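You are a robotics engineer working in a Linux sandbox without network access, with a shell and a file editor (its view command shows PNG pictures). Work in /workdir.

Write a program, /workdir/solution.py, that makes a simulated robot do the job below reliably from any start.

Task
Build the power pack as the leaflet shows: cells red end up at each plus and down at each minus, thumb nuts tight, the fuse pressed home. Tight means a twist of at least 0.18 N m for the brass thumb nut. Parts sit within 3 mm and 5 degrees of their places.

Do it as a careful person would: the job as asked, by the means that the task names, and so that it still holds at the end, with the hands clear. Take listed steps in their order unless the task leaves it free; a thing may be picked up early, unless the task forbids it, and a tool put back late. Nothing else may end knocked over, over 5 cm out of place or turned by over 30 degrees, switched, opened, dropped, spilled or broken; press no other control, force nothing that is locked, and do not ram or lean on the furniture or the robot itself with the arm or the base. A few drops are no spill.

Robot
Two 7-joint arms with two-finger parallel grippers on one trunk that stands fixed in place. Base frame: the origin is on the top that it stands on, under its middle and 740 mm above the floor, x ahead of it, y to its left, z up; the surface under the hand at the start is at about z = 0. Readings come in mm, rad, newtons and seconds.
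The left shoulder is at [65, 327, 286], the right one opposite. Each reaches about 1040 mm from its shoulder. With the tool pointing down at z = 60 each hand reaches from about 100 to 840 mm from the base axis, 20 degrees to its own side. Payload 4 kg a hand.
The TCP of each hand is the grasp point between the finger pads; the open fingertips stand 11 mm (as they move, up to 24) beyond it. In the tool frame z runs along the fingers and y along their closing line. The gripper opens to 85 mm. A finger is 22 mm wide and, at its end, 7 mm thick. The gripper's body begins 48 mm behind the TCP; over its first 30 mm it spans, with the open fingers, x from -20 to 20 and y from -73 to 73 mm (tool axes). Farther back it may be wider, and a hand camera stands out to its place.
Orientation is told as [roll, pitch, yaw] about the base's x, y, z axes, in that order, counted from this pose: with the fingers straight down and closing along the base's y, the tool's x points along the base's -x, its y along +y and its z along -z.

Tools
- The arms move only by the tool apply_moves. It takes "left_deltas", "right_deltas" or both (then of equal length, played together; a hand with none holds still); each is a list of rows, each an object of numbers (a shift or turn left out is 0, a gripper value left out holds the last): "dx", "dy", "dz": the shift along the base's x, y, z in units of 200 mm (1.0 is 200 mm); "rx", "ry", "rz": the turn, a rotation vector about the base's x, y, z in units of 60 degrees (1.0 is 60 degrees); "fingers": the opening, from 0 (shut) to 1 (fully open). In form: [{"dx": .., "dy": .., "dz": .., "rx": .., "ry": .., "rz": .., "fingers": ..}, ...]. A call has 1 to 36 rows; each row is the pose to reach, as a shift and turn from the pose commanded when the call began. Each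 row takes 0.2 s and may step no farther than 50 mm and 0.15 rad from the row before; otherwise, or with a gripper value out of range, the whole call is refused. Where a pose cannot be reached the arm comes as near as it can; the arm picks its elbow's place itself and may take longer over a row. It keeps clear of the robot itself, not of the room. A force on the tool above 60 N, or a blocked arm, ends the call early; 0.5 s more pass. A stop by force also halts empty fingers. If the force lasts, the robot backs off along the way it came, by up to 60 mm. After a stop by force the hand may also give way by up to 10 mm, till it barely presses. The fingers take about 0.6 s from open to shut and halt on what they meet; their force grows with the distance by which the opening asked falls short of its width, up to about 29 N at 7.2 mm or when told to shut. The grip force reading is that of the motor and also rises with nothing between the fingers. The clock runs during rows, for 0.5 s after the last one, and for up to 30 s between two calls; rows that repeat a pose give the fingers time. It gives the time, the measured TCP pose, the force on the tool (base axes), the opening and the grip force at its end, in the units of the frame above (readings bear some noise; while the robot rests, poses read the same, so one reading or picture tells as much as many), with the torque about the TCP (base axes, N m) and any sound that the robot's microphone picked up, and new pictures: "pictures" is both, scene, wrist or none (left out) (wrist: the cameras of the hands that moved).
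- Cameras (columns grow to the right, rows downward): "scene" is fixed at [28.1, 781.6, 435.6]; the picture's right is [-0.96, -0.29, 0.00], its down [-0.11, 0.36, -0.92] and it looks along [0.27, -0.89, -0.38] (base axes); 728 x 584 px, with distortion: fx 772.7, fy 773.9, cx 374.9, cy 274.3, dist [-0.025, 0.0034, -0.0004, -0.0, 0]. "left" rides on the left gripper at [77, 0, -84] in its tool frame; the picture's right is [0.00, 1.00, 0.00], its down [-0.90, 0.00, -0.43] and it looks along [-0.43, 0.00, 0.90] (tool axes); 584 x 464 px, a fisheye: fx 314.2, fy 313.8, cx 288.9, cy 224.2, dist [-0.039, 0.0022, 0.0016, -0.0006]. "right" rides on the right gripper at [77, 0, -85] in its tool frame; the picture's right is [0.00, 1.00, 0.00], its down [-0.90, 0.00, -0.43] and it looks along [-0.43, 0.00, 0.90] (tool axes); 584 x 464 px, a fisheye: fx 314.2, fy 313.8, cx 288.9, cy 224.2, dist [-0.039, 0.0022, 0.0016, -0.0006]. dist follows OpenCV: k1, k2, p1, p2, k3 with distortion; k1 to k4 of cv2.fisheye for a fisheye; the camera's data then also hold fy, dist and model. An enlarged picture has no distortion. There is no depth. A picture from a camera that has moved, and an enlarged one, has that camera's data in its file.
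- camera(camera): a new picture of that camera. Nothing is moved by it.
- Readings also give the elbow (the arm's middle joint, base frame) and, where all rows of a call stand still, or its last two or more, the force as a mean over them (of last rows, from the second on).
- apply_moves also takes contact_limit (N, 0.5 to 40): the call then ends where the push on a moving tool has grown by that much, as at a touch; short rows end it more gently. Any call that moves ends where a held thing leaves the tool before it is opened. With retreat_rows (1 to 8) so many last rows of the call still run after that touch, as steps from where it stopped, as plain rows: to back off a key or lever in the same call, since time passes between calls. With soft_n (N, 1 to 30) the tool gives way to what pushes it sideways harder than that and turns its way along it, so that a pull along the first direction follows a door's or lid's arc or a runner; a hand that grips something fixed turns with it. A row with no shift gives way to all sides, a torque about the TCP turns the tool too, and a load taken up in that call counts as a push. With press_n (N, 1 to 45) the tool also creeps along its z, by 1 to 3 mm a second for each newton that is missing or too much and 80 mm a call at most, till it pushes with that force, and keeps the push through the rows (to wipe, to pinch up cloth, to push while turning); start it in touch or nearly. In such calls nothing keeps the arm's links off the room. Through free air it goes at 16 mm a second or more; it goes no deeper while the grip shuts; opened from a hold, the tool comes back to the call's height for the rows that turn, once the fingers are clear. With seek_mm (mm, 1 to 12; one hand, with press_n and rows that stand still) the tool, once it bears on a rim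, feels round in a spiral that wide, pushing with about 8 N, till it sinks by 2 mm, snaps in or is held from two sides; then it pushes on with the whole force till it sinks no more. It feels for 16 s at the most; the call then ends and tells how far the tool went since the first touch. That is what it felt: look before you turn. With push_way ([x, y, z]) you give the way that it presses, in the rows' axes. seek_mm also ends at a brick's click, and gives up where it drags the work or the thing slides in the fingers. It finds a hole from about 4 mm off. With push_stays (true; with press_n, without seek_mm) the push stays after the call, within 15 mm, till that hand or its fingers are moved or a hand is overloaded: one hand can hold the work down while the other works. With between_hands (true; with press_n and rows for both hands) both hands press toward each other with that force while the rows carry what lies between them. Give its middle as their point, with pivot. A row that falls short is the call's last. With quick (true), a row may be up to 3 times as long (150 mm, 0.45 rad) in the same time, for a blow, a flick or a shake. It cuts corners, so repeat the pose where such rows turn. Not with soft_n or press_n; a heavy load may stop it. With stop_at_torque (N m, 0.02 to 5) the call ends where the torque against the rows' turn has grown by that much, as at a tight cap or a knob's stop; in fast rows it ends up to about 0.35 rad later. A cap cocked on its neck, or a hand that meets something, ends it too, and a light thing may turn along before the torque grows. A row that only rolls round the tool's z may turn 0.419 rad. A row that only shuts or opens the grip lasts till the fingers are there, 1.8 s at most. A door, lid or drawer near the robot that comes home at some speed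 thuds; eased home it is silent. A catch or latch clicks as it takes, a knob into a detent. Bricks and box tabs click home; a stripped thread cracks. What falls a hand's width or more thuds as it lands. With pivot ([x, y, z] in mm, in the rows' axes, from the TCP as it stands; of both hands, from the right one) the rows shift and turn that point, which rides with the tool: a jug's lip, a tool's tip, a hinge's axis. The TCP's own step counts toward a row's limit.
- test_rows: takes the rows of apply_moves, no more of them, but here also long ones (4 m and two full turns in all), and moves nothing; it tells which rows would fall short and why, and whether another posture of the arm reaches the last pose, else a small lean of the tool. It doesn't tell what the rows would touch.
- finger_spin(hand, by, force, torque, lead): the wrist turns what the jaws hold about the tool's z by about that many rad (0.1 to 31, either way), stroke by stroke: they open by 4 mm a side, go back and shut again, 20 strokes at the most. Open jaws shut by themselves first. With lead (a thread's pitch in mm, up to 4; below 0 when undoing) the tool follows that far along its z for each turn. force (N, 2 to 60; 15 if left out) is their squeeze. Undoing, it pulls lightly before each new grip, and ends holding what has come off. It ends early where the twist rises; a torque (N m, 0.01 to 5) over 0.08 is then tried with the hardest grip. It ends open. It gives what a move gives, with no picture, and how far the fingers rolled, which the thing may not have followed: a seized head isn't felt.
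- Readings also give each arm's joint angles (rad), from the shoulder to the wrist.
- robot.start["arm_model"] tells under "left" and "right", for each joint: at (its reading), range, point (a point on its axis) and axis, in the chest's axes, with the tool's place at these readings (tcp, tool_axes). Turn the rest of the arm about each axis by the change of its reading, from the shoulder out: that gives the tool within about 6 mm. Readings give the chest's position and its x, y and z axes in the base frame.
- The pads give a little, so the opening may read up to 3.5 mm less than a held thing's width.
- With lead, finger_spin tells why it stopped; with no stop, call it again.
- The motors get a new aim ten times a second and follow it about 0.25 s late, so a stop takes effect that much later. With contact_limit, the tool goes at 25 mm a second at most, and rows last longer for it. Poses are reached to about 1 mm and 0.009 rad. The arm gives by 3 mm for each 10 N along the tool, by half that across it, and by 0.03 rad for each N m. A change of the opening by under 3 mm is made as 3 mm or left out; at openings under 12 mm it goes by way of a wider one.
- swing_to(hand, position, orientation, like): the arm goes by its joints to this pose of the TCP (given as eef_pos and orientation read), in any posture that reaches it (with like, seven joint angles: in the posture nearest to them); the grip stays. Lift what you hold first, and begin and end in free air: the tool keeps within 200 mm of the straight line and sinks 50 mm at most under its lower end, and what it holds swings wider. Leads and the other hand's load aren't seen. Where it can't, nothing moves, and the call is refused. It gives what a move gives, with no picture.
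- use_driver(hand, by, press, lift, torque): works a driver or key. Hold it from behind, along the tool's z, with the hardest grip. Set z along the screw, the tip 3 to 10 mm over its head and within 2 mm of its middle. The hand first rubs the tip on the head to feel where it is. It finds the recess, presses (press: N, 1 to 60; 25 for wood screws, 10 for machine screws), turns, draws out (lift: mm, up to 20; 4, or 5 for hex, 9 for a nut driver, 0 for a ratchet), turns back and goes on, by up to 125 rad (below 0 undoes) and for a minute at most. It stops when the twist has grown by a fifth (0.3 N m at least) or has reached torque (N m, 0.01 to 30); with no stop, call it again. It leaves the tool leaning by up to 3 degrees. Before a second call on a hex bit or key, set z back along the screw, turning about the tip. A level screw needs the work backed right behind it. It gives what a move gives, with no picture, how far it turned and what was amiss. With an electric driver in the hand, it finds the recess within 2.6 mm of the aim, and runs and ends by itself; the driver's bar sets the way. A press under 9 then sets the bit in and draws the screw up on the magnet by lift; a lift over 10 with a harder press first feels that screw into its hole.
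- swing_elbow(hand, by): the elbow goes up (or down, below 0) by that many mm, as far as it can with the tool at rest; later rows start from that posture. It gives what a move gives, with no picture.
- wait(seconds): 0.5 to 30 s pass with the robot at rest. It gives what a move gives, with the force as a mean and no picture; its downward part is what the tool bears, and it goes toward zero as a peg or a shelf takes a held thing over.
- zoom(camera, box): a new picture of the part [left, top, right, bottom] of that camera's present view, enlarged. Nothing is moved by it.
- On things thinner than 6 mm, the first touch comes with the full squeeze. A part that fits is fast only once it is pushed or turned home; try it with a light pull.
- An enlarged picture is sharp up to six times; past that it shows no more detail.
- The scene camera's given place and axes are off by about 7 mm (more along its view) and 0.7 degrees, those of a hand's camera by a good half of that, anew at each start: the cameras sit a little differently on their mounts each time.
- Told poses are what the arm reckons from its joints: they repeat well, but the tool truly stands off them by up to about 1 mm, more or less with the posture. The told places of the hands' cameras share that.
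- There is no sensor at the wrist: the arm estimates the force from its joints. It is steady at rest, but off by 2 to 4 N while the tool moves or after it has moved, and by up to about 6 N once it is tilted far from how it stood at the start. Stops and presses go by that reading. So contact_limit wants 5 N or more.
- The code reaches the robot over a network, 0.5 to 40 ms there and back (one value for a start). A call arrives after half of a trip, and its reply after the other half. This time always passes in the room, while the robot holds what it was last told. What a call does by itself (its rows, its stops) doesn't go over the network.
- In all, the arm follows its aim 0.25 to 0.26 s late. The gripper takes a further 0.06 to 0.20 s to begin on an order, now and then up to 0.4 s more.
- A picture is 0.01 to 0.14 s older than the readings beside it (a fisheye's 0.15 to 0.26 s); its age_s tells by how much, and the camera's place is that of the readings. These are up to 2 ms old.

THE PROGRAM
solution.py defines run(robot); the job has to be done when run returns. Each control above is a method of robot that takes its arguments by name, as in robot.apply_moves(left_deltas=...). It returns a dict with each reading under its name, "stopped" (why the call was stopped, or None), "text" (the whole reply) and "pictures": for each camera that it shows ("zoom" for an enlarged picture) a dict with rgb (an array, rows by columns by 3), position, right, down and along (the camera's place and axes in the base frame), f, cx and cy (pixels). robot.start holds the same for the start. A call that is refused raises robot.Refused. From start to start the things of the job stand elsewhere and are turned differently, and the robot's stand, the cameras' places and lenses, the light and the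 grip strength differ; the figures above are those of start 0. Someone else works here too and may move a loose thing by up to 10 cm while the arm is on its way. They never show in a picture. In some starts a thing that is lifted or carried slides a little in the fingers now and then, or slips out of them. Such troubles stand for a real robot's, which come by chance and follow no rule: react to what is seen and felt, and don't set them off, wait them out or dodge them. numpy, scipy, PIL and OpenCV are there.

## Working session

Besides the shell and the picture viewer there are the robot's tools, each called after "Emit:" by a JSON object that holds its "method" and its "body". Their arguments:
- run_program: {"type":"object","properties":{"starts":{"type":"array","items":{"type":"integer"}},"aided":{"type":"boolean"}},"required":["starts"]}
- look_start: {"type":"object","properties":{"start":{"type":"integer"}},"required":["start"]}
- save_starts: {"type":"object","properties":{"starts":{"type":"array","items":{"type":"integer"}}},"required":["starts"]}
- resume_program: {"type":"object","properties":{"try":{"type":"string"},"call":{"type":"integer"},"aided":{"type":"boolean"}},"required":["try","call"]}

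Start 0 reads:
time: 0.0
left_eef_pos: [382.2, 255.5, 344.1]
left_orientation: [-0.002, 0.0, 0.0]
left_force: [0.0, 0.0, 0.0]
left_moment: [0.0, 0.0, 0.0]
left_grip_width: 85.2
left_gripper_force: 0.1
left_joint angles: [2.082, -0.408, 1.417, 1.717, 0.403, 1.496, 2.431]
left_elbow: [147.9, 464.9, 675.0]
right_eef_pos: [444.2, -119.3, 332.1]
right_orientation: [0.0, 0.0, 0.0]
right_force: [0.0, 0.0, 0.0]
right_moment: [0.0, 0.0, 0.0]
right_grip_width: 85.2
right_gripper_force: 0.1
right_joint angles: [0.12, 0.36, -0.559, 1.395, 0.188, 1.44, 2.468]
right_elbow: [204.0, -319.0, 681.0]
chest position: [-0.1, -0.0, 285.7]
chest axes: [[1.0, 0.0, 0.0], [0.0, 1.0, 0.0], [0.0, 0.0, 1.0]]
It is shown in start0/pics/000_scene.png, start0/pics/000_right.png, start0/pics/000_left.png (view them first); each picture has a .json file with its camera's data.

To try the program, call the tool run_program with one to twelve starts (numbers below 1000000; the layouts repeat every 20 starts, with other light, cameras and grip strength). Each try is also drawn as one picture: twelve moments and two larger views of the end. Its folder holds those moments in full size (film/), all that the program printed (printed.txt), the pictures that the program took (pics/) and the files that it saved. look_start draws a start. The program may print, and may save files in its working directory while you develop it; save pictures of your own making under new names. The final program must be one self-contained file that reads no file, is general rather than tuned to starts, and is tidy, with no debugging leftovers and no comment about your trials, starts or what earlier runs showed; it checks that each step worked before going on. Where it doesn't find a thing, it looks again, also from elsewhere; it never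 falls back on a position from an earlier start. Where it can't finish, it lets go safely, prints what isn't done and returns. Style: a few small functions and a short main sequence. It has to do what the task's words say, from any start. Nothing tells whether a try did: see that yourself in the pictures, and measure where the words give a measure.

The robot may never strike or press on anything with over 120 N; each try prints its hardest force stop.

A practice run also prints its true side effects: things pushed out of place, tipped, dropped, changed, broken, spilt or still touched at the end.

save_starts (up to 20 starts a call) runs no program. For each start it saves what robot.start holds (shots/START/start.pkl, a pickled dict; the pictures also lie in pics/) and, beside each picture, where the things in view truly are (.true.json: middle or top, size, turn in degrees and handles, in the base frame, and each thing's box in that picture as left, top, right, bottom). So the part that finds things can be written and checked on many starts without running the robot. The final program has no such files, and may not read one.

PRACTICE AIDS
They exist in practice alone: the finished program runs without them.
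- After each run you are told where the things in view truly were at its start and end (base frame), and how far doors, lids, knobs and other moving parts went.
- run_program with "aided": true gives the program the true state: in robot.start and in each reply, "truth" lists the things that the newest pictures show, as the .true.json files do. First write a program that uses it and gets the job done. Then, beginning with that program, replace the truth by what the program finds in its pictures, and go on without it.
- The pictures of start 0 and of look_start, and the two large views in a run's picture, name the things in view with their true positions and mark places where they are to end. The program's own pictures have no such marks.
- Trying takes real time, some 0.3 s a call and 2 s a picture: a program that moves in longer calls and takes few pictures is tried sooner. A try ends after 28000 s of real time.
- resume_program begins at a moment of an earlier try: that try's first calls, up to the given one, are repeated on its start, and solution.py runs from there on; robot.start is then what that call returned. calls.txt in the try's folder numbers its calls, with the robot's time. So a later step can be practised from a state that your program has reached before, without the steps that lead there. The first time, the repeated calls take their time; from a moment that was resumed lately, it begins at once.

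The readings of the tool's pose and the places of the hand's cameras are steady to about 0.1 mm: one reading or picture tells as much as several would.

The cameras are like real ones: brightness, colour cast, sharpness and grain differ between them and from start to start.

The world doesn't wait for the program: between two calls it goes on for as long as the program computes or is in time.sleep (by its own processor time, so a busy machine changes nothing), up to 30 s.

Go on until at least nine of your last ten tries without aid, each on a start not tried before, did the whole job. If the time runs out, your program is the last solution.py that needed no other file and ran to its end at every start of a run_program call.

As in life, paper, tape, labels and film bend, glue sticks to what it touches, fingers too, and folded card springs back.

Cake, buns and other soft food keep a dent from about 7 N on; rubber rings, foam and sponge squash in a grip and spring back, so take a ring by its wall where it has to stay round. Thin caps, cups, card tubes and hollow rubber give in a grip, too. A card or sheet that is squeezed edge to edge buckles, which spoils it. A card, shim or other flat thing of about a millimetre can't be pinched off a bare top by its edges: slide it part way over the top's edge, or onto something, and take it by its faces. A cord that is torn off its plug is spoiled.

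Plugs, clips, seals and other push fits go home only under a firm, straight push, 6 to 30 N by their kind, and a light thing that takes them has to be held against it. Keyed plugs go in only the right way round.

```bash
cd /workdir; ls -laR . | head -50; cat start0/pics/*.json; nproc; free -g; python3 -V; python3 -c "import cv2, numpy, scipy; print(cv2.__version__, numpy.__version__, scipy.__version__)"
```

```text
.:
total 16
drwxr-xr-x  4 agent agent 4096 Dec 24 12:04 .
drwxr-xr-x 22 root  root  4096 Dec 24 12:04 ..
drwxr-xr-x  2 agent agent 4096 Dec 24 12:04 pics
drwxr-xr-x  3 agent agent 4096 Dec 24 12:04 start0

./pics:
total 8
drwxr-xr-x 2 agent agent 4096 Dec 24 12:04 .
drwxr-xr-x 4 agent agent 4096 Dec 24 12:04 ..

./start0:
total 12
drwxr-xr-x 3 agent agent 4096 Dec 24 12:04 .
drwxr-xr-x 4 agent agent 4096 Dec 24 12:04 ..
drwxr-xr-x 2 agent agent 4096 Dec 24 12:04 pics

./start0/pics:
total 1308
drwxr-xr-x 2 agent agent   4096 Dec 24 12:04 .
drwxr-xr-x 3 agent agent   4096 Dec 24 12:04 ..
-rw-r--r-- 1 agent agent    269 Jan  1  1970 000_left.json
-rw-r--r-- 1 agent agent 426515 Jan  1  1970 000_left.png
-rw-r--r-- 1 agent agent    266 Jan  1  1970 000_right.json
-rw-r--r-- 1 agent agent 386096 Jan  1  1970 000_right.png
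-rw-r--r-- 1 agent agent    271 Jan  1  1970 000_scene.json
-rw-r--r-- 1 agent agent 497420 Jan  1  1970 000_scene.png
{"position": [305.3, 257.2, 429.4], "right": [0.0001, 1.0, -0.0017], "down": [0.9025, 0.0006, 0.4308], "along": [0.4308, -0.0015, -0.9025], "f": 314.2, "cx": 288.9, "cy": 224.2, "fy": 313.8, "dist": [-0.039, 0.0022, 0.0016, -0.0006], "model": "fisheye", "age_s": 0.166}{"position": [368.2, -119.9, 416.5], "right": [-0.0008, 1.0, 0.0], "down": [0.9026, 0.0007, 0.4303], "along": [0.4303, 0.0003, -0.9026], "f": 314.2, "cx": 288.9, "cy": 224.2, "fy": 313.8, "dist": [-0.039, 0.0022, 0.0016, -0.0006], "model": "fisheye", "age_s": 0.181}{"position": [28.1, 781.6, 435.6], "right": [-0.9572, -0.2895, 0.0], "down": [-0.1101, 0.3639, -0.9249], "along": [0.2677, -0.8853, -0.3802], "f": 772.7, "cx": 374.9, "cy": 274.3, "fy": 773.9, "dist": [-0.025, 0.0034, -0.0004, -0.0, 0], "model": "radial", "age_s": 0.049}2
               total        used        free      shared  buff/cache   available
Mem:               3           0           3           0           0           3
Swap:              0           0           0
Python 3.13.15
4.12.0 2.3.5 1.16.1
```

View /workdir/start0/pics/000_scene.png

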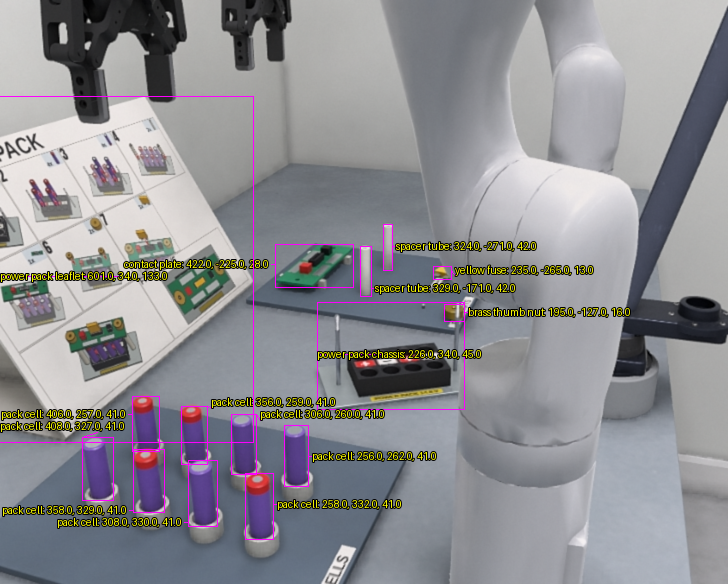

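View /workdir/start0/pics/000_right.png

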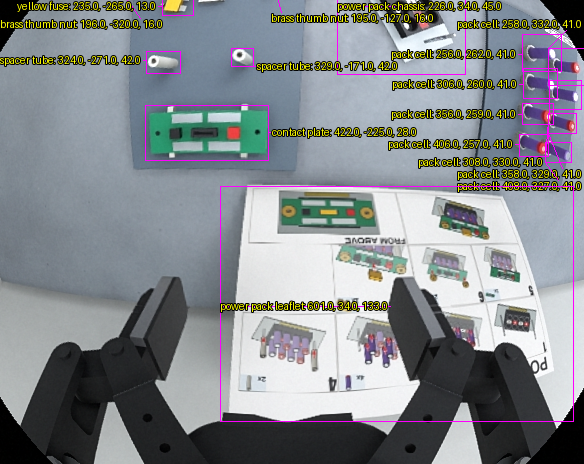

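View /workdir/start0/pics/000_left.png

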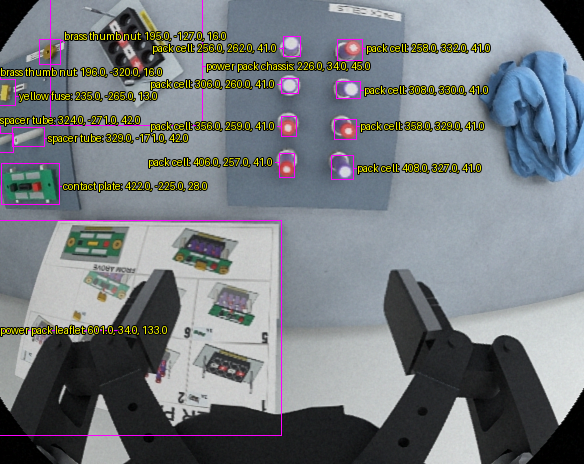

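Emit:
{"method": "save_starts", "body": {"starts": [0,1,2,3,4,5,6,7,8,9,10,11,12,13,14,15,16,17,18,19]}}

```text
shots/0: start.pkl, pics/000_scene.true.json, pics/000_right.true.json, pics/000_left.true.json
shots/1: start.pkl, pics/000_scene.true.json, pics/000_right.true.json, pics/000_left.true.json
shots/2: start.pkl, pics/000_scene.true.json, pics/000_right.true.json, pics/000_left.true.json
shots/3: start.pkl, pics/000_scene.true.json, pics/000_right.true.json, pics/000_left.true.json
shots/4: start.pkl, pics/000_scene.true.json, pics/000_right.true.json, pics/000_left.true.json
shots/5: start.pkl, pics/000_scene.true.json, pics/000_right.true.json, pics/000_left.true.json
shots/6: start.pkl, pics/000_scene.true.json, pics/000_right.true.json, pics/000_left.true.json
shots/7: start.pkl, pics/000_scene.true.json, pics/000_right.true.json, pics/000_left.true.json
shots/8: start.pkl, pics/000_scene.true.json, pics/000_right.true.json, pics/000_left.true.json
shots/9: start.pkl, pics/000_scene.true.json, pics/000_right.true.json, pics/000_left.true.json
shots/10: start.pkl, pics/000_scene.true.json, pics/000_right.true.json, pics/000_left.true.json
shots/11: start.pkl, pics/000_scene.true.json, pics/000_right.true.json, pics/000_left.true.json
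shots/12: start.pkl, pics/000_scene.true.json, pics/000_right.true.json, pics/000_left.true.json
shots/13: start.pkl, pics/000_scene.true.json, pics/000_right.true.json, pics/000_left.true.json
shots/14: start.pkl, pics/000_scene.true.json, pics/000_right.true.json, pics/000_left.true.json
shots/15: start.pkl, pics/000_scene.true.json, pics/000_right.true.json, pics/000_left.true.json
shots/16: start.pkl, pics/000_scene.true.json, pics/000_right.true.json, pics/000_left.true.json
shots/17: start.pkl, pics/000_scene.true.json, pics/000_right.true.json, pics/000_left.true.json
shots/18: start.pkl, pics/000_scene.true.json, pics/000_right.true.json, pics/000_left.true.json
shots/19: start.pkl, pics/000_scene.true.json, pics/000_right.true.json, pics/000_left.true.json
```

Emit:
{"method": "look_start", "body": {"start": 1}}

```text
time: 0.0
left_eef_pos: [447.8, 105.3, 248.0]
left_orientation: [0.0, 0.0, 0.0]
left_force: [0.0, 0.0, 0.0]
left_moment: [0.0, 0.0, 0.0]
left_grip_width: 85.2
left_gripper_force: 0.1
left_joint angles: [0.197, 0.429, -0.48, 1.56, 0.208, 1.203, 2.428]
left_elbow: [230.1, 302.0, 669.9]
right_eef_pos: [484.2, -246.4, 305.9]
right_orientation: [0.0, 0.0, 0.0]
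right_force: [0.0, 0.0, 0.0]
right_moment: [0.0, 0.0, 0.0]
right_grip_width: 85.2
right_gripper_force: 0.1
right_joint angles: [-0.485, 0.508, -1.091, 1.473, 0.45, 1.431, 2.527]
right_elbow: [233.1, -431.1, 656.0]
chest position: [0.0, -0.1, 285.9]
chest axes: [[1.0, 0.0004, 0.0], [-0.0004, 1.0, 0.0], [0.0, 0.0, 1.0]]
pictures: runs/002_start1/pics/000_scene.png, runs/002_start1/pics/000_right.png, runs/002_start1/pics/000_left.png
```

```bash
cd /workdir; ls -R shots/0 runs; for f in shots/0/pics/*.true.json; do echo $f; cat $f; echo; done; python3 -c "
import pickle
s=pickle.load(open('shots/0/start.pkl','rb'))
for k,v in s.items():
    if k=='pictures':
        for c,p in v.items():
            print(c,{a:(b if a!='rgb' else b.shape) for a,b in p.items()})
    else: print(k,repr(v))
"
```

```text
runs:
002_start1

runs/002_start1:
pics

runs/002_start1/pics:
000_left.json
000_left.png
000_right.json
000_right.png
000_scene.json
000_scene.png

shots/0:
pics
start.pkl

shots/0/pics:
000_left.json
000_left.png
000_left.true.json
000_right.json
000_right.png
000_right.true.json
000_scene.json
000_scene.png
000_scene.true.json
shots/0/pics/000_left.true.json
{"time_s": 0.0, "things": [{"name": "power pack chassis", "centre": [226.0, 34.0, 45.0], "size": [170.0, 90.0, 89.0], "yaw": -150.0, "tilt": 0, "foot_top_z": [0.0, 89.0], "box": [50, -25, 202, 125]}, {"name": "pack cell", "centre": [258.0, 332.0, 41.0], "size": [18.0, 18.0, 65.0], "yaw": -92.0, "tilt": 0, "foot_top_z": [8.0, 73.0], "box": [337, 39, 362, 60]}, {"name": "pack cell", "centre": [256.0, 262.0, 41.0], "size": [18.0, 18.0, 65.0], "yaw": -92.0, "tilt": 180, "foot_top_z": [8.0, 73.0], "box": [283, 36, 300, 56]}, {"name": "pack cell", "centre": [308.0, 330.0, 41.0], "size": [18.0, 18.0, 65.0], "yaw": -92.0, "tilt":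 180, "foot_top_z": [8.0, 73.0], "box": [336, 81, 360, 98]}, {"name": "pack cell", "centre": [306.0, 260.0, 41.0], "size": [18.0, 18.0, 65.0], "yaw": -92.0, "tilt": 180, "foot_top_z": [8.0, 73.0], "box": [281, 78, 298, 93]}, {"name": "pack cell", "centre": [358.0, 329.0, 41.0], "size": [18.0, 18.0, 65.0], "yaw": -92.0, "tilt": 0, "foot_top_z": [8.0, 73.0], "box": [334, 119, 356, 139]}, {"name": "pack cell", "centre": [356.0, 259.0, 41.0], "size": [18.0, 18.0, 65.0], "yaw": -92.0, "tilt": 0, "foot_top_z": [8.0, 73.0], "box": [281, 116, 296, 136]}, {"name": "pack cell", "centre": [408.0, 327.0, 41.0], "size": [18.0, 18.0, 65.0], "yaw": -92.0, "tilt": 180, "foot_top_z": [8.0, 73.0], "box": [331, 155, 353, 179]}, {"name": "pack cell", "centre": [406.0, 257.0, 41.0], "size": [18.0, 18.0, 65.0], "yaw": -92.0, "tilt": 0, "foot_top_z": [8.0, 73.0], "box": [279, 153, 294, 177]}, {"name": "contact plate", "centre": [422.0, -225.0, 28.0], "size": [160.0, 56.0, 16.0], "yaw": -93.0, "tilt": 0, "foot_top_z": [20.0, 36.0], "box": [1, 163, 59, 204]}, {"name": "spacer tube", "centre": [329.0, -171.0, 42.0], "size": [14.0, 13.0, 69.0], "yaw": -93.0, "tilt": 0, "foot_top_z": [8.0, 77.0], "box": [12, 127, 44, 146]}, {"name": "spacer tube", "centre": [324.0, -271.0, 42.0], "size": [14.0, 13.0, 69.0], "yaw": -93.0, "tilt": 0, "foot_top_z": [8.0, 77.0], "box": [-16, 133, 13, 152]}, {"name": "brass thumb nut", "centre": [195.0, -127.0, 16.0], "size": [26.0, 25.0, 15.0], "yaw": 7.0, "tilt": 0, "foot_top_z": [8.0, 23.0], "box": [39, 39, 60, 64]}, {"name": "brass thumb nut", "centre": [196.0, -320.0, 16.0], "size": [26.0, 25.0, 15.0], "yaw": -49.0, "tilt": 0, "foot_top_z": [8.0, 23.0], "box": [-18, 70, -2, 92]}, {"name": "yellow fuse", "centre": [235.0, -265.0, 13.0], "size": [29.0, 9.0, 30.0], "yaw":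 -18.0, "tilt": 90, "foot_top_z": [8.0, 17.0], "box": [-3, 79, 15, 105]}, {"name": "power pack leaflet", "centre": [601.0, 34.0, 133.0], "size": [420.0, 193.0, 265.0], "yaw": -91.0, "tilt": 0, "foot_top_z": [0.0, 265.0], "box": [-7, 220, 281, 435]}]}
shots/0/pics/000_right.true.json
{"time_s": 0.0, "things": [{"name": "power pack chassis", "centre": [226.0, 34.0, 45.0], "size": [170.0, 90.0, 89.0], "yaw": -150.0, "tilt": 0, "foot_top_z": [0.0, 89.0], "box": [337, -72, 465, 74]}, {"name": "pack cell", "centre": [258.0, 332.0, 41.0], "size": [18.0, 18.0, 65.0], "yaw": -92.0, "tilt": 0, "foot_top_z": [8.0, 73.0], "box": [548, 48, 585, 85]}, {"name": "pack cell", "centre": [256.0, 262.0, 41.0], "size": [18.0, 18.0, 65.0], "yaw": -92.0, "tilt": 180, "foot_top_z": [8.0, 73.0], "box": [522, 34, 561, 71]}, {"name": "pack cell", "centre": [308.0, 330.0, 41.0], "size": [18.0, 18.0, 65.0], "yaw": -92.0, "tilt": 180, "foot_top_z": [8.0, 73.0], "box": [549, 80, 581, 109]}, {"name": "pack cell", "centre": [306.0, 260.0, 41.0], "size": [18.0, 18.0, 65.0], "yaw": -92.0, "tilt": 180, "foot_top_z": [8.0, 73.0], "box": [523, 68, 557, 98]}, {"name": "pack cell", "centre": [358.0, 329.0, 41.0], "size": [18.0, 18.0, 65.0], "yaw": -92.0, "tilt": 0, "foot_top_z": [8.0, 73.0], "box": [548, 113, 576, 133]}, {"name": "pack cell", "centre": [356.0, 259.0, 41.0], "size": [18.0, 18.0, 65.0], "yaw": -92.0, "tilt": 0, "foot_top_z": [8.0, 73.0], "box": [522, 103, 553, 124]}, {"name": "pack cell", "centre": [408.0, 327.0, 41.0], "size": [18.0, 18.0, 65.0], "yaw": -92.0, "tilt": 180, "foot_top_z": [8.0, 73.0], "box": [545, 142, 571, 162]}, {"name": "pack cell", "centre": [406.0, 257.0, 41.0], "size": [18.0, 18.0, 65.0], "yaw": -92.0, "tilt": 0, "foot_top_z": [8.0, 73.0], "box": [519, 134, 548, 156]}, {"name":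 "contact plate", "centre": [422.0, -225.0, 28.0], "size": [160.0, 56.0, 16.0], "yaw": -93.0, "tilt": 0, "foot_top_z": [20.0, 36.0], "box": [145, 105, 268, 160]}, {"name": "spacer tube", "centre": [329.0, -171.0, 42.0], "size": [14.0, 13.0, 69.0], "yaw": -93.0, "tilt": 0, "foot_top_z": [8.0, 77.0], "box": [231, 48, 253, 66]}, {"name": "spacer tube", "centre": [324.0, -271.0, 42.0], "size": [14.0, 13.0, 69.0], "yaw": -93.0, "tilt": 0, "foot_top_z": [8.0, 77.0], "box": [146, 51, 180, 73]}, {"name": "brass thumb nut", "centre": [195.0, -127.0, 16.0], "size": [26.0, 25.0, 15.0], "yaw": 7.0, "tilt": 0, "foot_top_z": [8.0, 23.0], "box": [271, -43, 292, -25]}, {"name": "brass thumb nut", "centre": [196.0, -320.0, 16.0], "size": [26.0, 25.0, 15.0], "yaw": -49.0, "tilt": 0, "foot_top_z": [8.0, 23.0], "box": [126, -27, 154, -2]}, {"name": "yellow fuse", "centre": [235.0, -265.0, 13.0], "size": [29.0, 9.0, 30.0], "yaw": -18.0, "tilt": 90, "foot_top_z": [8.0, 17.0], "box": [162, -13, 193, 15]}, {"name": "power pack leaflet", "centre": [601.0, 34.0, 133.0], "size": [420.0, 193.0, 265.0], "yaw": -91.0, "tilt": 0, "foot_top_z": [0.0, 265.0], "box": [220, 186, 573, 421]}]}
shots/0/pics/000_scene.true.json
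{"time_s": 0.0, "things": [{"name": "power pack chassis", "centre": [226.0, 34.0, 45.0], "size": [170.0, 90.0, 89.0], "yaw": -150.0, "tilt": 0, "foot_top_z": [0.0, 89.0], "box": [317, 302, 464, 409]}, {"name": "pack cell", "centre": [258.0, 332.0, 41.0], "size": [18.0, 18.0, 65.0], "yaw": -92.0, "tilt": 0, "foot_top_z": [8.0, 73.0], "box": [245, 473, 273, 539]}, {"name": "pack cell", "centre": [256.0, 262.0, 41.0], "size": [18.0, 18.0, 65.0], "yaw": -92.0, "tilt": 180, "foot_top_z": [8.0, 73.0], "box": [284, 425, 308, 486]}, {"name": "pack cell", "centre": [308.0, 330.0, 41.0], "size": [18.0, 18.0, 65.0], "yaw": -92.0, "tilt": 180, "foot_top_z": [8.0, 73.0], "box": [188, 460, 217, 526]}, {"name": "pack cell", "centre": [306.0, 260.0, 41.0], "size": [18.0, 18.0, 65.0], "yaw": -92.0, "tilt": 180, "foot_top_z": [8.0, 73.0], "box": [231, 414, 256, 474]}, {"name": "pack cell", "centre": [358.0, 329.0, 41.0], "size": [18.0, 18.0, 65.0], "yaw": -92.0, "tilt": 0, "foot_top_z": [8.0, 73.0], "box": [133, 449, 164, 512]}, {"name": "pack cell", "centre": [356.0, 259.0, 41.0], "size": [18.0, 18.0, 65.0], "yaw": -92.0, "tilt": 0, "foot_top_z": [8.0, 73.0], "box": [181, 406, 207, 464]}, {"name": "pack cell", "centre": [408.0, 327.0, 41.0], "size": [18.0, 18.0, 65.0], "yaw": -92.0, "tilt": 180, "foot_top_z": [8.0, 73.0], "box": [82, 437, 113, 500]}, {"name": "pack cell", "centre": [406.0, 257.0, 41.0], "size": [18.0, 18.0, 65.0], "yaw": -92.0, "tilt": 0, "foot_top_z": [8.0, 73.0], "box": [132, 396, 159, 451]}, {"name": "contact plate", "centre": [422.0, -225.0, 28.0], "size": [160.0, 56.0, 16.0], "yaw": -93.0, "tilt": 0, "foot_top_z": [20.0, 36.0], "box": [275, 244, 353, 287]}, {"name": "spacer tube", "centre": [329.0, -171.0, 42.0], "size": [14.0, 13.0, 69.0], "yaw": -93.0, "tilt": 0,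 "foot_top_z": [8.0, 77.0], "box": [360, 246, 371, 296]}, {"name": "spacer tube", "centre": [324.0, -271.0, 42.0], "size": [14.0, 13.0, 69.0], "yaw": -93.0, "tilt": 0, "foot_top_z": [8.0, 77.0], "box": [383, 224, 392, 270]}, {"name": "brass thumb nut", "centre": [195.0, -127.0, 16.0], "size": [26.0, 25.0, 15.0], "yaw": 7.0, "tilt": 0, "foot_top_z": [8.0, 23.0], "box": [444, 304, 464, 321]}, {"name": "brass thumb nut", "centre": [196.0, -320.0, 16.0], "size": [26.0, 25.0, 15.0], "yaw": -49.0, "tilt": 0, "foot_top_z": [8.0, 23.0]}, {"name": "yellow fuse", "centre": [235.0, -265.0, 13.0], "size": [29.0, 9.0, 30.0], "yaw": -18.0, "tilt": 90, "foot_top_z": [8.0, 17.0], "box": [433, 266, 451, 279]}, {"name": "power pack leaflet", "centre": [601.0, 34.0, 133.0], "size": [420.0, 193.0, 265.0], "yaw": -91.0, "tilt": 0, "foot_top_z": [0.0, 265.0], "box": [-17, 96, 253, 442]}]}
stopped None
text 'time: 0.0\nleft_eef_pos: [382.2, 255.5, 344.1]\nleft_orientation: [-0.002, 0.0, 0.0]\nleft_force: [0.0, 0.0, 0.0]\nleft_moment: [0.0, 0.0, 0.0]\nleft_grip_width: 85.2\nleft_gripper_force: 0.1\nleft_joint angles: [2.082, -0.408, 1.417, 1.717, 0.403, 1.496, 2.431]\nleft_elbow: [147.9, 464.9, 675.0]\nright_eef_pos: [444.2, -119.3, 332.1]\nright_orientation: [0.0, 0.0, 0.0]\nright_force: [0.0, 0.0, 0.0]\nright_moment: [0.0, 0.0, 0.0]\nright_grip_width: 85.2\nright_gripper_force: 0.1\nright_joint angles: [0.12, 0.36, -0.559, 1.395, 0.188, 1.44, 2.468]\nright_elbow: [204.0, -319.0, 681.0]\nchest position: [-0.1, -0.0, 285.7]\nchest axes: [[1.0, 0.0, 0.0], [0.0, 1.0, 0.0], [0.0, 0.0, 1.0]]'
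time 0.0
left_eef_pos [382.2, 255.5, 344.1]
left_orientation [-0.002, 0.0, 0.0]
left_force [0.0, 0.0, 0.0]
left_moment [0.0, 0.0, 0.0]
left_grip_width 85.2
left_gripper_force 0.1
left_joint angles [2.082, -0.408, 1.417, 1.717, 0.403, 1.496, 2.431]
left_elbow [147.9, 464.9, 675.0]
right_eef_pos [444.2, -119.3, 332.1]
right_orientation [0.0, 0.0, 0.0]
right_force [0.0, 0.0, 0.0]
right_moment [0.0, 0.0, 0.0]
right_grip_width 85.2
right_gripper_force 0.1
right_joint angles [0.12, 0.36, -0.559, 1.395, 0.188, 1.44, 2.468]
right_elbow [204.0, -319.0, 681.0]
chest position [-0.1, -0.0, 285.7]
chest axes [[1.0, 0.0, 0.0], [0.0, 1.0, 0.0], [0.0, 0.0, 1.0]]
scene {'position': array([ 28.1, 781.6, 435.6]), 'right': array([-0.9572, -0.2895,  0.    ]), 'down': array([-0.1101,  0.3639, -0.9249]), 'along': array([ 0.2677, -0.8853, -0.3802]), 'f': 772.7, 'cx': 374.9, 'cy': 274.3, 'fy': 773.9, 'dist': array([-0.025 ,  0.0034, -0.0004, -0.    ,  0.    ]), 'model': 'radial', 'age_s': 0.049, 'rgb': (584, 728, 3)}
right {'position': array([ 368.2, -119.9,  416.5]), 'right': array([-8.e-04,  1.e+00,  0.e+00]), 'down': array([9.026e-01, 7.000e-04, 4.303e-01]), 'along': array([ 4.303e-01,  3.000e-04, -9.026e-01]), 'f': 314.2, 'cx': 288.9, 'cy': 224.2, 'fy': 313.8, 'dist': array([-0.039 ,  0.0022,  0.0016, -0.0006]), 'model': 'fisheye', 'age_s': 0.181, 'rgb': (464, 584, 3)}
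left {'position': array([305.3, 257.2, 429.4]), 'right': array([ 1.0e-04,  1.0e+00, -1.7e-03]), 'down': array([9.025e-01, 6.000e-04, 4.308e-01]), 'along': array([ 0.4308, -0.0015, -0.9025]), 'f': 314.2, 'cx': 288.9, 'cy': 224.2, 'fy': 313.8, 'dist': array([-0.039 ,  0.0022,  0.0016, -0.0006]), 'model': 'fisheye', 'age_s': 0.166, 'rgb': (464, 584, 3)}
arm_model {'left': {'at': [2.08305, -0.40823, 1.41773, 1.7174, 0.40387, 1.49522, 2.43159], 'range': [[-3.05433, 3.05433], [-2.19911, 2.19911], [-3.05433, 3.05433], [0.03491, 2.53073], [-3.05433, 3.05433], [-2.04204, 2.04204], [-3.05433, 3.05433]], 'point': [[60.0, 330.0, -128.3], [64.7, 327.4, 0.0], [111.2, 397.0, 193.1], [148.4, 465.3, 388.7], [302.3, 325.2, 375.8], [382.3, 256.1, 367.9], [382.3, 255.8, 200.4]], 'axis': [[0.0, 0.0, -1.0], [0.8717, -0.4901, 0.0], [0.1946, 0.3461, 0.9178], [0.5775, 0.716, -0.3924], [0.756, -0.6504, -0.0742], [0.6522, 0.7581, -0.0005], [0.0006, -0.0012, -1.0]], 'slides': [False, False, False, False, False, False, False], 'tcp': [382.3, 255.6, 58.4], 'tool_axes': [[-1.0, 0.0004, -0.0006], [0.0004, 1.0, -0.0012], [0.0006, -0.0012, -1.0]]}, 'right': {'at': [0.1199, 0.35867, -0.55798, 1.39504, 0.18832, 1.44059, 2.46842], 'range': [[-3.05433, 3.05433], [-2.19911, 2.19911], [-3.05433, 3.05433], [0.03491, 2.53073], [-3.05433, 3.05433], [-2.04204, 2.04204], [-3.05433, 3.05433]], 'point': [[60.0, -330.0, -128.3], [60.6, -335.3, 0.0], [134.7, -332.8, 197.0], [204.3, -319.0, 395.2], [362.0, -185.1, 369.4], [444.0, -119.5, 355.7], [444.0, -119.3, 188.2]], 'axis': [[0.0, 0.0, 1.0], [-0.1196, 0.9928, 0.0], [-0.3485, -0.042, -0.9364], [-0.5936, 0.783, 0.1858], [-0.7751, -0.6184, 0.1296], [-0.6236, 0.7817, 0.0002], [-0.0001, -0.0004, 1.0]], 'slides': [False, False, False, False, False, False, False], 'tcp': [444.0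, -119.2, 46.2], 'tool_axes': [[-1.0, -0.0002, -0.0001], [-0.0002, 1.0, 0.0004], [0.0001, 0.0004, -1.0]]}}
```

View /workdir/runs/002_start1/pics/000_scene.png

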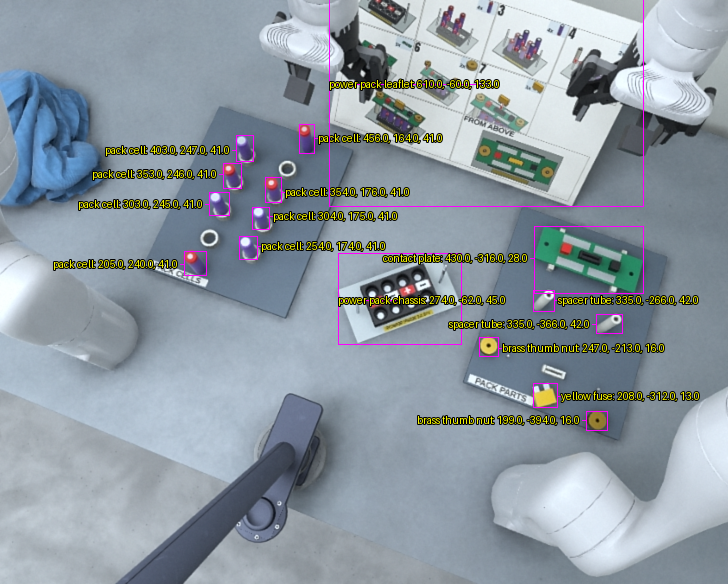

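```bash
cd /workdir; mkdir -p dev; cat > dev/sheet.py <<'E'
import pickle, numpy as np, cv2, json, glob
S=[pickle.load(open(f'shots/{i}/start.pkl','rb')) for i in range(20)]
for k in range(4):
    ims=[]
    for i in range(k*6,min(20,k*6+6)):
        im=S[i]['pictures']['scene']['rgb'][:,:,::-1].copy()
        im=cv2.resize(im,(660,530),interpolation=cv2.INTER_AREA)
        cv2.putText(im,str(i),(10,30),0,1,(0,255,255),2)
        ims.append(im)
    while len(ims)<6: ims.append(np.zeros_like(ims[0]))
    cv2.imwrite(f'dev/scenes{k}.png',np.vstack([np.hstack(ims[:3]),np.hstack(ims[3:])]))
for i in range(20):
    T={}
    for f in glob.glob(f'shots/{i}/pics/*.true.json'):
        for t in json.load(open(f))['things']:
            T[(t['name'],tuple(t['centre']))]=t
    s=S[i]
    print('==',i,s['left_eef_pos'],s['right_eef_pos'],s['chest position'],s['pictures']['scene']['position'],s['pictures']['scene']['rgb'].shape,round(s['pictures']['scene']['f']), s['pictures']['left']['rgb'].shape, s['pictures']['left']['f'],s['pictures']['right']['f'])
    cells=[t for t in T.values() if t['name']=='pack cell']
    print('  cells',[(int(t['centre'][0]),int(t['centre'][1]),int(t['centre'][2]),t['tilt']) for t in cells])
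    print('  '+'; '.join(f"{t['name'].split()[-1]} {[int(v) for v in t['centre']]} {t['yaw']:.0f}/{t['tilt']}" for t in T.values() if t['name']!='pack cell'))
E
python3 dev/sheet.py
```

```text
== 0 [382.2, 255.5, 344.1] [444.2, -119.3, 332.1] [-0.1, -0.0, 285.7] [ 28.1 781.6 435.6] (584, 728, 3) 773 (464, 584, 3) 314.2 314.2
  cells [(258, 332, 41, 0), (256, 262, 41, 180), (308, 330, 41, 180), (306, 260, 41, 180), (358, 329, 41, 0), (356, 259, 41, 0), (408, 327, 41, 180), (406, 257, 41, 0)]
  chassis [226, 34, 45] -150/0; plate [422, -225, 28] -93/0; tube [329, -171, 42] -93/0; tube [324, -271, 42] -93/0; nut [195, -127, 16] 7/0; nut [196, -320, 16] -49/0; fuse [235, -265, 13] -18/90; leaflet [601, 34, 133] -91/0
== 1 [447.8, 105.3, 248.0] [484.2, -246.4, 305.9] [0.0, -0.1, 285.9] [  26.4 -112.8  994.5] (584, 728, 3) 665 (464, 584, 3) 314.2 314.2
  cells [(205, 240, 41, 0), (254, 174, 41, 180), (303, 245, 41, 180), (304, 175, 41, 180), (353, 246, 41, 0), (354, 176, 41, 0), (403, 247, 41, 180), (456, 164, 41, 0)]
  chassis [274, -62, 45] -48/0; plate [430, -316, 28] -90/0; tube [335, -266, 42] -90/0; tube [335, -366, 42] -90/0; nut [247, -213, 16] 113/0; nut [199, -394, 16] 137/0; fuse [208, -312, 13] -55/90; leaflet [610, -60, 133] -90/0
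== 2 [450.0, 94.0, 289.9] [478.1, -258.8, 297.1] [0.0, -0.1, 285.7] [-574.2 1030.7  943.6] (584, 728, 3) 802 (464, 584, 3) 314.2 314.2
  cells [(264, 243, 41, 0), (262, 173, 41, 180), (314, 241, 41, 180), (312, 171, 41, 180), (364, 239, 41, 0), (361, 169, 41, 0), (414, 237, 41, 180), (411, 167, 41, 0)]
  chassis [271, -74, 45] -135/0; plate [431, -330, 28] -93/0; tube [339, -275, 42] -93/0; tube [333, -374, 42] -93/0; nut [252, -215, 16] 25/0; nut [191, -425, 16] 104/0; fuse [207, -272, 13] -44/90; leaflet [610, -21, 133] -91/0
== 3 [428.7, 165.4, 314.4] [430.9, -160.8, 336.1] [-0.1, 0.1, 285.6] [-468.4 1057.9 1093.3] (584, 728, 3) 802 (464, 584, 3) 314.2 314.2
  cells [(253, 297, 41, 0), (258, 227, 41, 180), (303, 300, 41, 180), (308, 231, 41, 180), (353, 304, 41, 0), (358, 234, 41, 0), (403, 308, 41, 180), (393, 260, 41, 0)]
  chassis [389, -32, 45] -155/0; plate [432, -272, 28] -91/0; tube [337, -221, 42] -91/0; tube [336, -321, 42] -91/0; nut [240, -221, 16] -177/0; nut [226, -358, 16] -162/0; fuse [233, -301, 13] -40/90; leaflet [610, -10, 133] -90/0
== 4 [435.3, 146.9, 352.4] [437.7, -141.2, 303.6] [-0.1, 0.1, 285.7] [  76.7 -813.7  480.7] (584, 728, 3) 673 (464, 584, 3) 314.2 314.2
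  cells [(213, 261, 41, 0), (265, 196, 41, 180), (310, 270, 41, 180), (315, 200, 41, 180), (360, 273, 41, 0), (365, 204, 41, 0), (410, 277, 41, 180), (415, 207, 41, 0)]
  chassis [221, -39, 45] 168/0; plate [412, -271, 28] -91/0; tube [318, -219, 42] -91/0; tube [316, -319, 42] -91/0; nut [202, -138, 9] -52/15; nut [201, -374, 16] -93/0; fuse [187, -214, 13] 111/90; leaflet [610, -10, 133] -90/0
== 5 [433.4, 153.9, 251.4] [493.6, -296.4, 318.2] [-0.3, 0.1, 285.8] [  50.5 -267.8  956.8] (584, 728, 3) 650 (464, 584, 3) 314.2 314.2
  cells [(256, 238, 41, 0), (255, 168, 41, 180), (306, 237, 41, 180), (305, 167, 41, 180), (356, 236, 41, 0), (354, 166, 41, 0), (406, 234, 41, 180), (469, 142, 41, 0)]
  chassis [329, -46, 45] 77/0; plate [429, -296, 28] -88/0; tube [332, -249, 42] -88/0; tube [336, -349, 42] -88/0; nut [241, -232, 16] -88/0; nut [197, -360, 16] 21/0; fuse [232, -271, 13] -164/90; board [330, 201, 12] -92/0
== 6 [424.9, 175.5, 315.7] [481.5, -251.6, 334.8] [-0.0, -0.0, 285.8] [  45.9 -320.2  961.9] (584, 728, 3) 614 (464, 584, 3) 314.2 314.2
  cells [(212, 292, 41, 0), (213, 222, 41, 180), (262, 292, 41, 180), (263, 222, 41, 180), (312, 293, 41, 0), (313, 223, 41, 0), (362, 293, 41, 180), (363, 223, 41, 0)]
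  chassis [206, -45, 45] -33/0; plate [380, -266, 28] -90/0; tube [285, -216, 42] -90/0; tube [285, -316, 42] -90/0; nut [143, -167, 16] 32/0; nut [195, -336, 16] -90/0; fuse [195, -266, 24] -90/0; leaflet [560, -10, 133] -90/0
== 7 [364.2, 90.1, 340.3] [467.7, -276.9, 295.7] [0.2, -0.1, 285.9] [-124.7  312.9  832. ] (584, 728, 3) 664 (464, 584, 3) 314.2 314.2
  cells [(192, 222, 41, 0), (256, 155, 41, 180), (302, 228, 41, 180), (306, 158, 41, 180), (352, 230, 41, 0), (356, 160, 41, 0), (402, 232, 41, 180), (406, 162, 41, 0)]
  chassis [228, -96, 45] 173/0; plate [430, -316, 28] -90/0; tube [335, -266, 42] -90/0; tube [335, -366, 42] -90/0; nut [232, -276, 16] -24/0; nut [229, -415, 16] -23/0; fuse [202, -323, 13] 123/90; board [335, -316, 14] -90/0
== 8 [435.3, 148.5, 338.8] [432.0, -157.3, 290.5] [-0.1, -0.1, 285.7] [  75.2  -49.9 1007.2] (584, 728, 3) 770 (464, 584, 3) 314.2 314.2
  cells [(224, 274, 41, 0), (258, 218, 41, 180), (302, 292, 41, 180), (307, 222, 41, 180), (352, 296, 41, 0), (357, 226, 41, 0), (402, 300, 41, 180), (407, 230, 41, 0)]
  chassis [367, -23, 45] -69/0; plate [430, -266, 28] -90/0; tube [335, -216, 42] -90/0; tube [335, -316, 42] -90/0; nut [228, -156, 16] -133/0; nut [236, -316, 16] -100/0; fuse [210, -264, 13] -142/90; leaflet [602, 20, 133] -90/0
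== 9 [411.6, 205.2, 339.6] [443.6, -120.5, 254.0] [-0.0, -0.1, 285.7] [ 13.8 -45.1 996. ] (584, 728, 3) 772 (464, 584, 3) 314.2 314.2
  cells [(262, 306, 41, 0), (257, 236, 41, 180), (312, 302, 41, 180), (307, 233, 41, 180), (362, 299, 41, 0), (357, 229, 41, 0), (412, 295, 41, 180), (460, 206, 41, 0)]
  chassis [304, 20, 45] 34/0; plate [408, -265, 28] -89/0; tube [312, -217, 42] -89/0; tube [314, -317, 42] -89/0; nut [210, -223, 16] -61/0; nut [196, -366, 16] 27/0; fuse [190, -263, 13] 29/90; leaflet [610, -10, 133] -90/0
== 10 [430.7, 160.6, 300.8] [498.6, -216.5, 259.3] [0.1, 0.1, 285.7] [-182.7 1054.4 1278.4] (584, 728, 3) 802 (464, 584, 3) 314.2 314.2
  cells [(251, 286, 41, 0), (255, 216, 41, 180), (301, 288, 41, 180), (304, 218, 41, 180), (351, 291, 41, 0), (354, 221, 41, 0), (401, 293, 41, 180), (404, 224, 41, 0)]
  chassis [219, -20, 45] 63/0; plate [430, -266, 28] -90/0; tube [335, -216, 42] -90/0; tube [335, -316, 42] -90/0; nut [191, -172, 16] 114/0; nut [205, -362, 16] 9/0; fuse [197, -254, 13] -90/90; leaflet [607, 50, 133] -92/0
== 11 [432.5, 157.0, 341.5] [417.3, -192.9, 350.0] [-0.1, 0.0, 285.9] [  82.8   40.8 1050.7] (584, 728, 3) 703 (464, 584, 3) 314.2 314.2
  cells [(256, 299, 41, 0), (260, 229, 41, 180), (306, 302, 41, 180), (310, 232, 41, 180), (356, 305, 41, 0), (360, 235, 41, 0), (406, 308, 41, 180), (410, 238, 41, 0)]
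  chassis [214, -23, 45] 58/0; plate [423, -292, 28] -97/0; tube [335, -231, 42] -97/0; tube [322, -330, 42] -97/0; nut [206, -162, 16] -35/0; nut [196, -313, 16] 40/0; fuse [213, -262, 13] -63/90; leaflet [610, -3, 133] -91/0
== 12 [401.7, 224.1, 288.7] [445.5, -115.7, 285.6] [0.0, -0.1, 285.9] [-112.9    4.2 1307.8] (584, 728, 3) 802 (464, 584, 3) 314.2 314.2
  cells [(210, 308, 41, 0), (252, 250, 41, 180), (301, 321, 41, 180), (302, 251, 41, 180), (351, 322, 41, 0), (352, 252, 41, 0), (401, 323, 41, 180), (402, 253, 41, 0)]
  chassis [286, 50, 45] 89/0; plate [418, -213, 28] -88/0; tube [321, -167, 42] -88/0; tube [325, -267, 42] -88/0; nut [234, -105, 16] -8/0; nut [244, -265, 16] 20/0; fuse [204, -185, 13] 142/90; board [326, 287, 12] -89/0
== 13 [424.7, 176.2, 286.2] [441.1, -129.1, 301.4] [-0.0, -0.0, 285.7] [-355.8  762.   821.9] (584, 728, 3) 802 (464, 584, 3) 314.2 314.2
  cells [(261, 269, 41, 0), (263, 199, 41, 180), (311, 270, 41, 180), (313, 200, 41, 180), (361, 271, 41, 0), (363, 201, 41, 0), (411, 272, 41, 180), (413, 202, 41, 0)]
  chassis [216, -3, 45] -126/0; plate [420, -249, 28] -86/0; tube [322, -206, 42] -86/0; tube [329, -306, 42] -86/0; nut [193, -183, 16] 165/0; nut [214, -342, 16] 111/0; fuse [201, -245, 13] 106/90; leaflet [618, -21, 133] -90/0
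== 14 [443.5, 121.1, 277.0] [440.4, -318.6, 289.5] [0.1, 0.1, 285.8] [ 109.6 -133.  1017.5] (584, 728, 3) 670 (464, 584, 3) 314.2 314.2
  cells [(261, 248, 41, 0), (258, 178, 41, 180), (311, 246, 41, 180), (308, 176, 41, 180), (361, 244, 41, 0), (358, 175, 41, 0), (411, 243, 41, 180), (408, 173, 41, 0)]
  chassis [339, -94, 45] 5/0; plate [426, -303, 28] -91/0; tube [331, -253, 42] -91/0; tube [330, -353, 42] -91/0; nut [217, -255, 16] 167/0; nut [213, -412, 16] 173/0; fuse [207, -309, 13] -146/90; board [331, -303, 14] -91/0
== 15 [475.6, 262.8, 317.3] [451.0, -91.4, 283.0] [0.0, 0.0, 285.8] [ 56.5 226.8 980.8] (584, 728, 3) 670 (464, 584, 3) 314.2 314.2
  cells [(257, 342, 41, 0), (257, 272, 41, 180), (307, 342, 41, 180), (307, 272, 41, 180), (357, 342, 41, 0), (357, 272, 41, 0), (407, 342, 41, 180), (475, 260, 41, 0)]
  chassis [317, 56, 45] 95/0; plate [427, -230, 28] -94/0; tube [335, -174, 42] -94/0; tube [328, -274, 42] -94/0; nut [247, -148, 16] -94/0; nut [205, -318, 16] 15/0; fuse [242, -217, 24] -94/0; leaflet [605, 26, 133] -90/0
== 16 [440.3, 131.6, 290.9] [486.6, -242.0, 259.4] [0.1, 0.2, 285.7] [ -35.2   15.9 1015.7] (584, 728, 3) 682 (464, 584, 3) 314.2 314.2
  cells [(202, 295, 41, 0), (207, 225, 41, 180), (252, 298, 41, 180), (257, 228, 41, 180), (302, 301, 41, 0), (307, 231, 41, 0), (352, 304, 41, 180), (357, 234, 41, 0)]
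  chassis [167, -30, 45] -137/0; plate [372, -283, 28] -87/0; tube [275, -238, 42] -87/0; tube [280, -338, 42] -87/0; nut [146, -237, 16] -64/0; nut [192, -337, 16] 74/0; fuse [147, -290, 13] -142/90; leaflet [551, -3, 133] -90/0
== 17 [431.1, 331.2, 322.7] [450.6, -89.8, 300.8] [0.2, -0.0, 285.8] [110.9 497.1 853.2] (584, 728, 3) 731 (464, 584, 3) 314.2 314.2
  cells [(142, 319, 9, 90), (260, 261, 41, 180), (310, 331, 41, 180), (310, 261, 41, 180), (360, 331, 41, 0), (360, 261, 41, 0), (410, 331, 41, 180), (410, 261, 41, 0)]
  chassis [241, 87, 45] -15/0; plate [424, -217, 28] -86/0; tube [326, -173, 42] -86/0; tube [333, -273, 42] -86/0; nut [230, -145, 16] 42/3; nut [248, -326, 16] 159/0; fuse [220, -246, 13] 1/90; leaflet [609, 16, 133] -90/0
== 18 [478.1, 258.4, 339.1] [372.7, -50.3, 333.4] [-0.0, -0.1, 285.6] [-654.1 1625.3 1227.2] (584, 728, 3) 802 (464, 584, 3) 314.2 314.2
  cells [(214, 319, 41, 0), (215, 249, 41, 180), (264, 320, 41, 180), (265, 250, 41, 180), (314, 321, 41, 0), (315, 251, 41, 0), (364, 322, 41, 180), (430, 244, 41, 0)]
  chassis [159, 40, 45] 85/0; plate [372, -200, 28] -89/0; tube [276, -152, 42] -89/0; tube [278, -252, 42] -89/0; nut [177, -173, 16] 15/0; nut [168, -284, 16] -88/0; fuse [155, -243, 13] -89/90; leaflet [560, 40, 133] -90/0
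== 19 [497.4, 220.0, 250.2] [498.2, -218.8, 262.5] [0.2, 0.0, 285.9] [ -39.1 -420.1  894.8] (584, 728, 3) 774 (464, 584, 3) 314.2 314.2
  cells [(257, 298, 41, 0), (257, 228, 41, 180), (307, 298, 41, 180), (307, 228, 41, 180), (357, 299, 41, 0), (357, 229, 41, 0), (407, 299, 41, 180), (455, 216, 41, 0)]
  chassis [315, -44, 45] 16/0; plate [430, -266, 28] -90/0; tube [335, -216, 42] -90/0; tube [335, -316, 42] -90/0; nut [218, -209, 16] -25/0; nut [205, -379, 16] -141/0; fuse [191, -298, 13] -67/90; leaflet [612, 15, 133] -91/0
```

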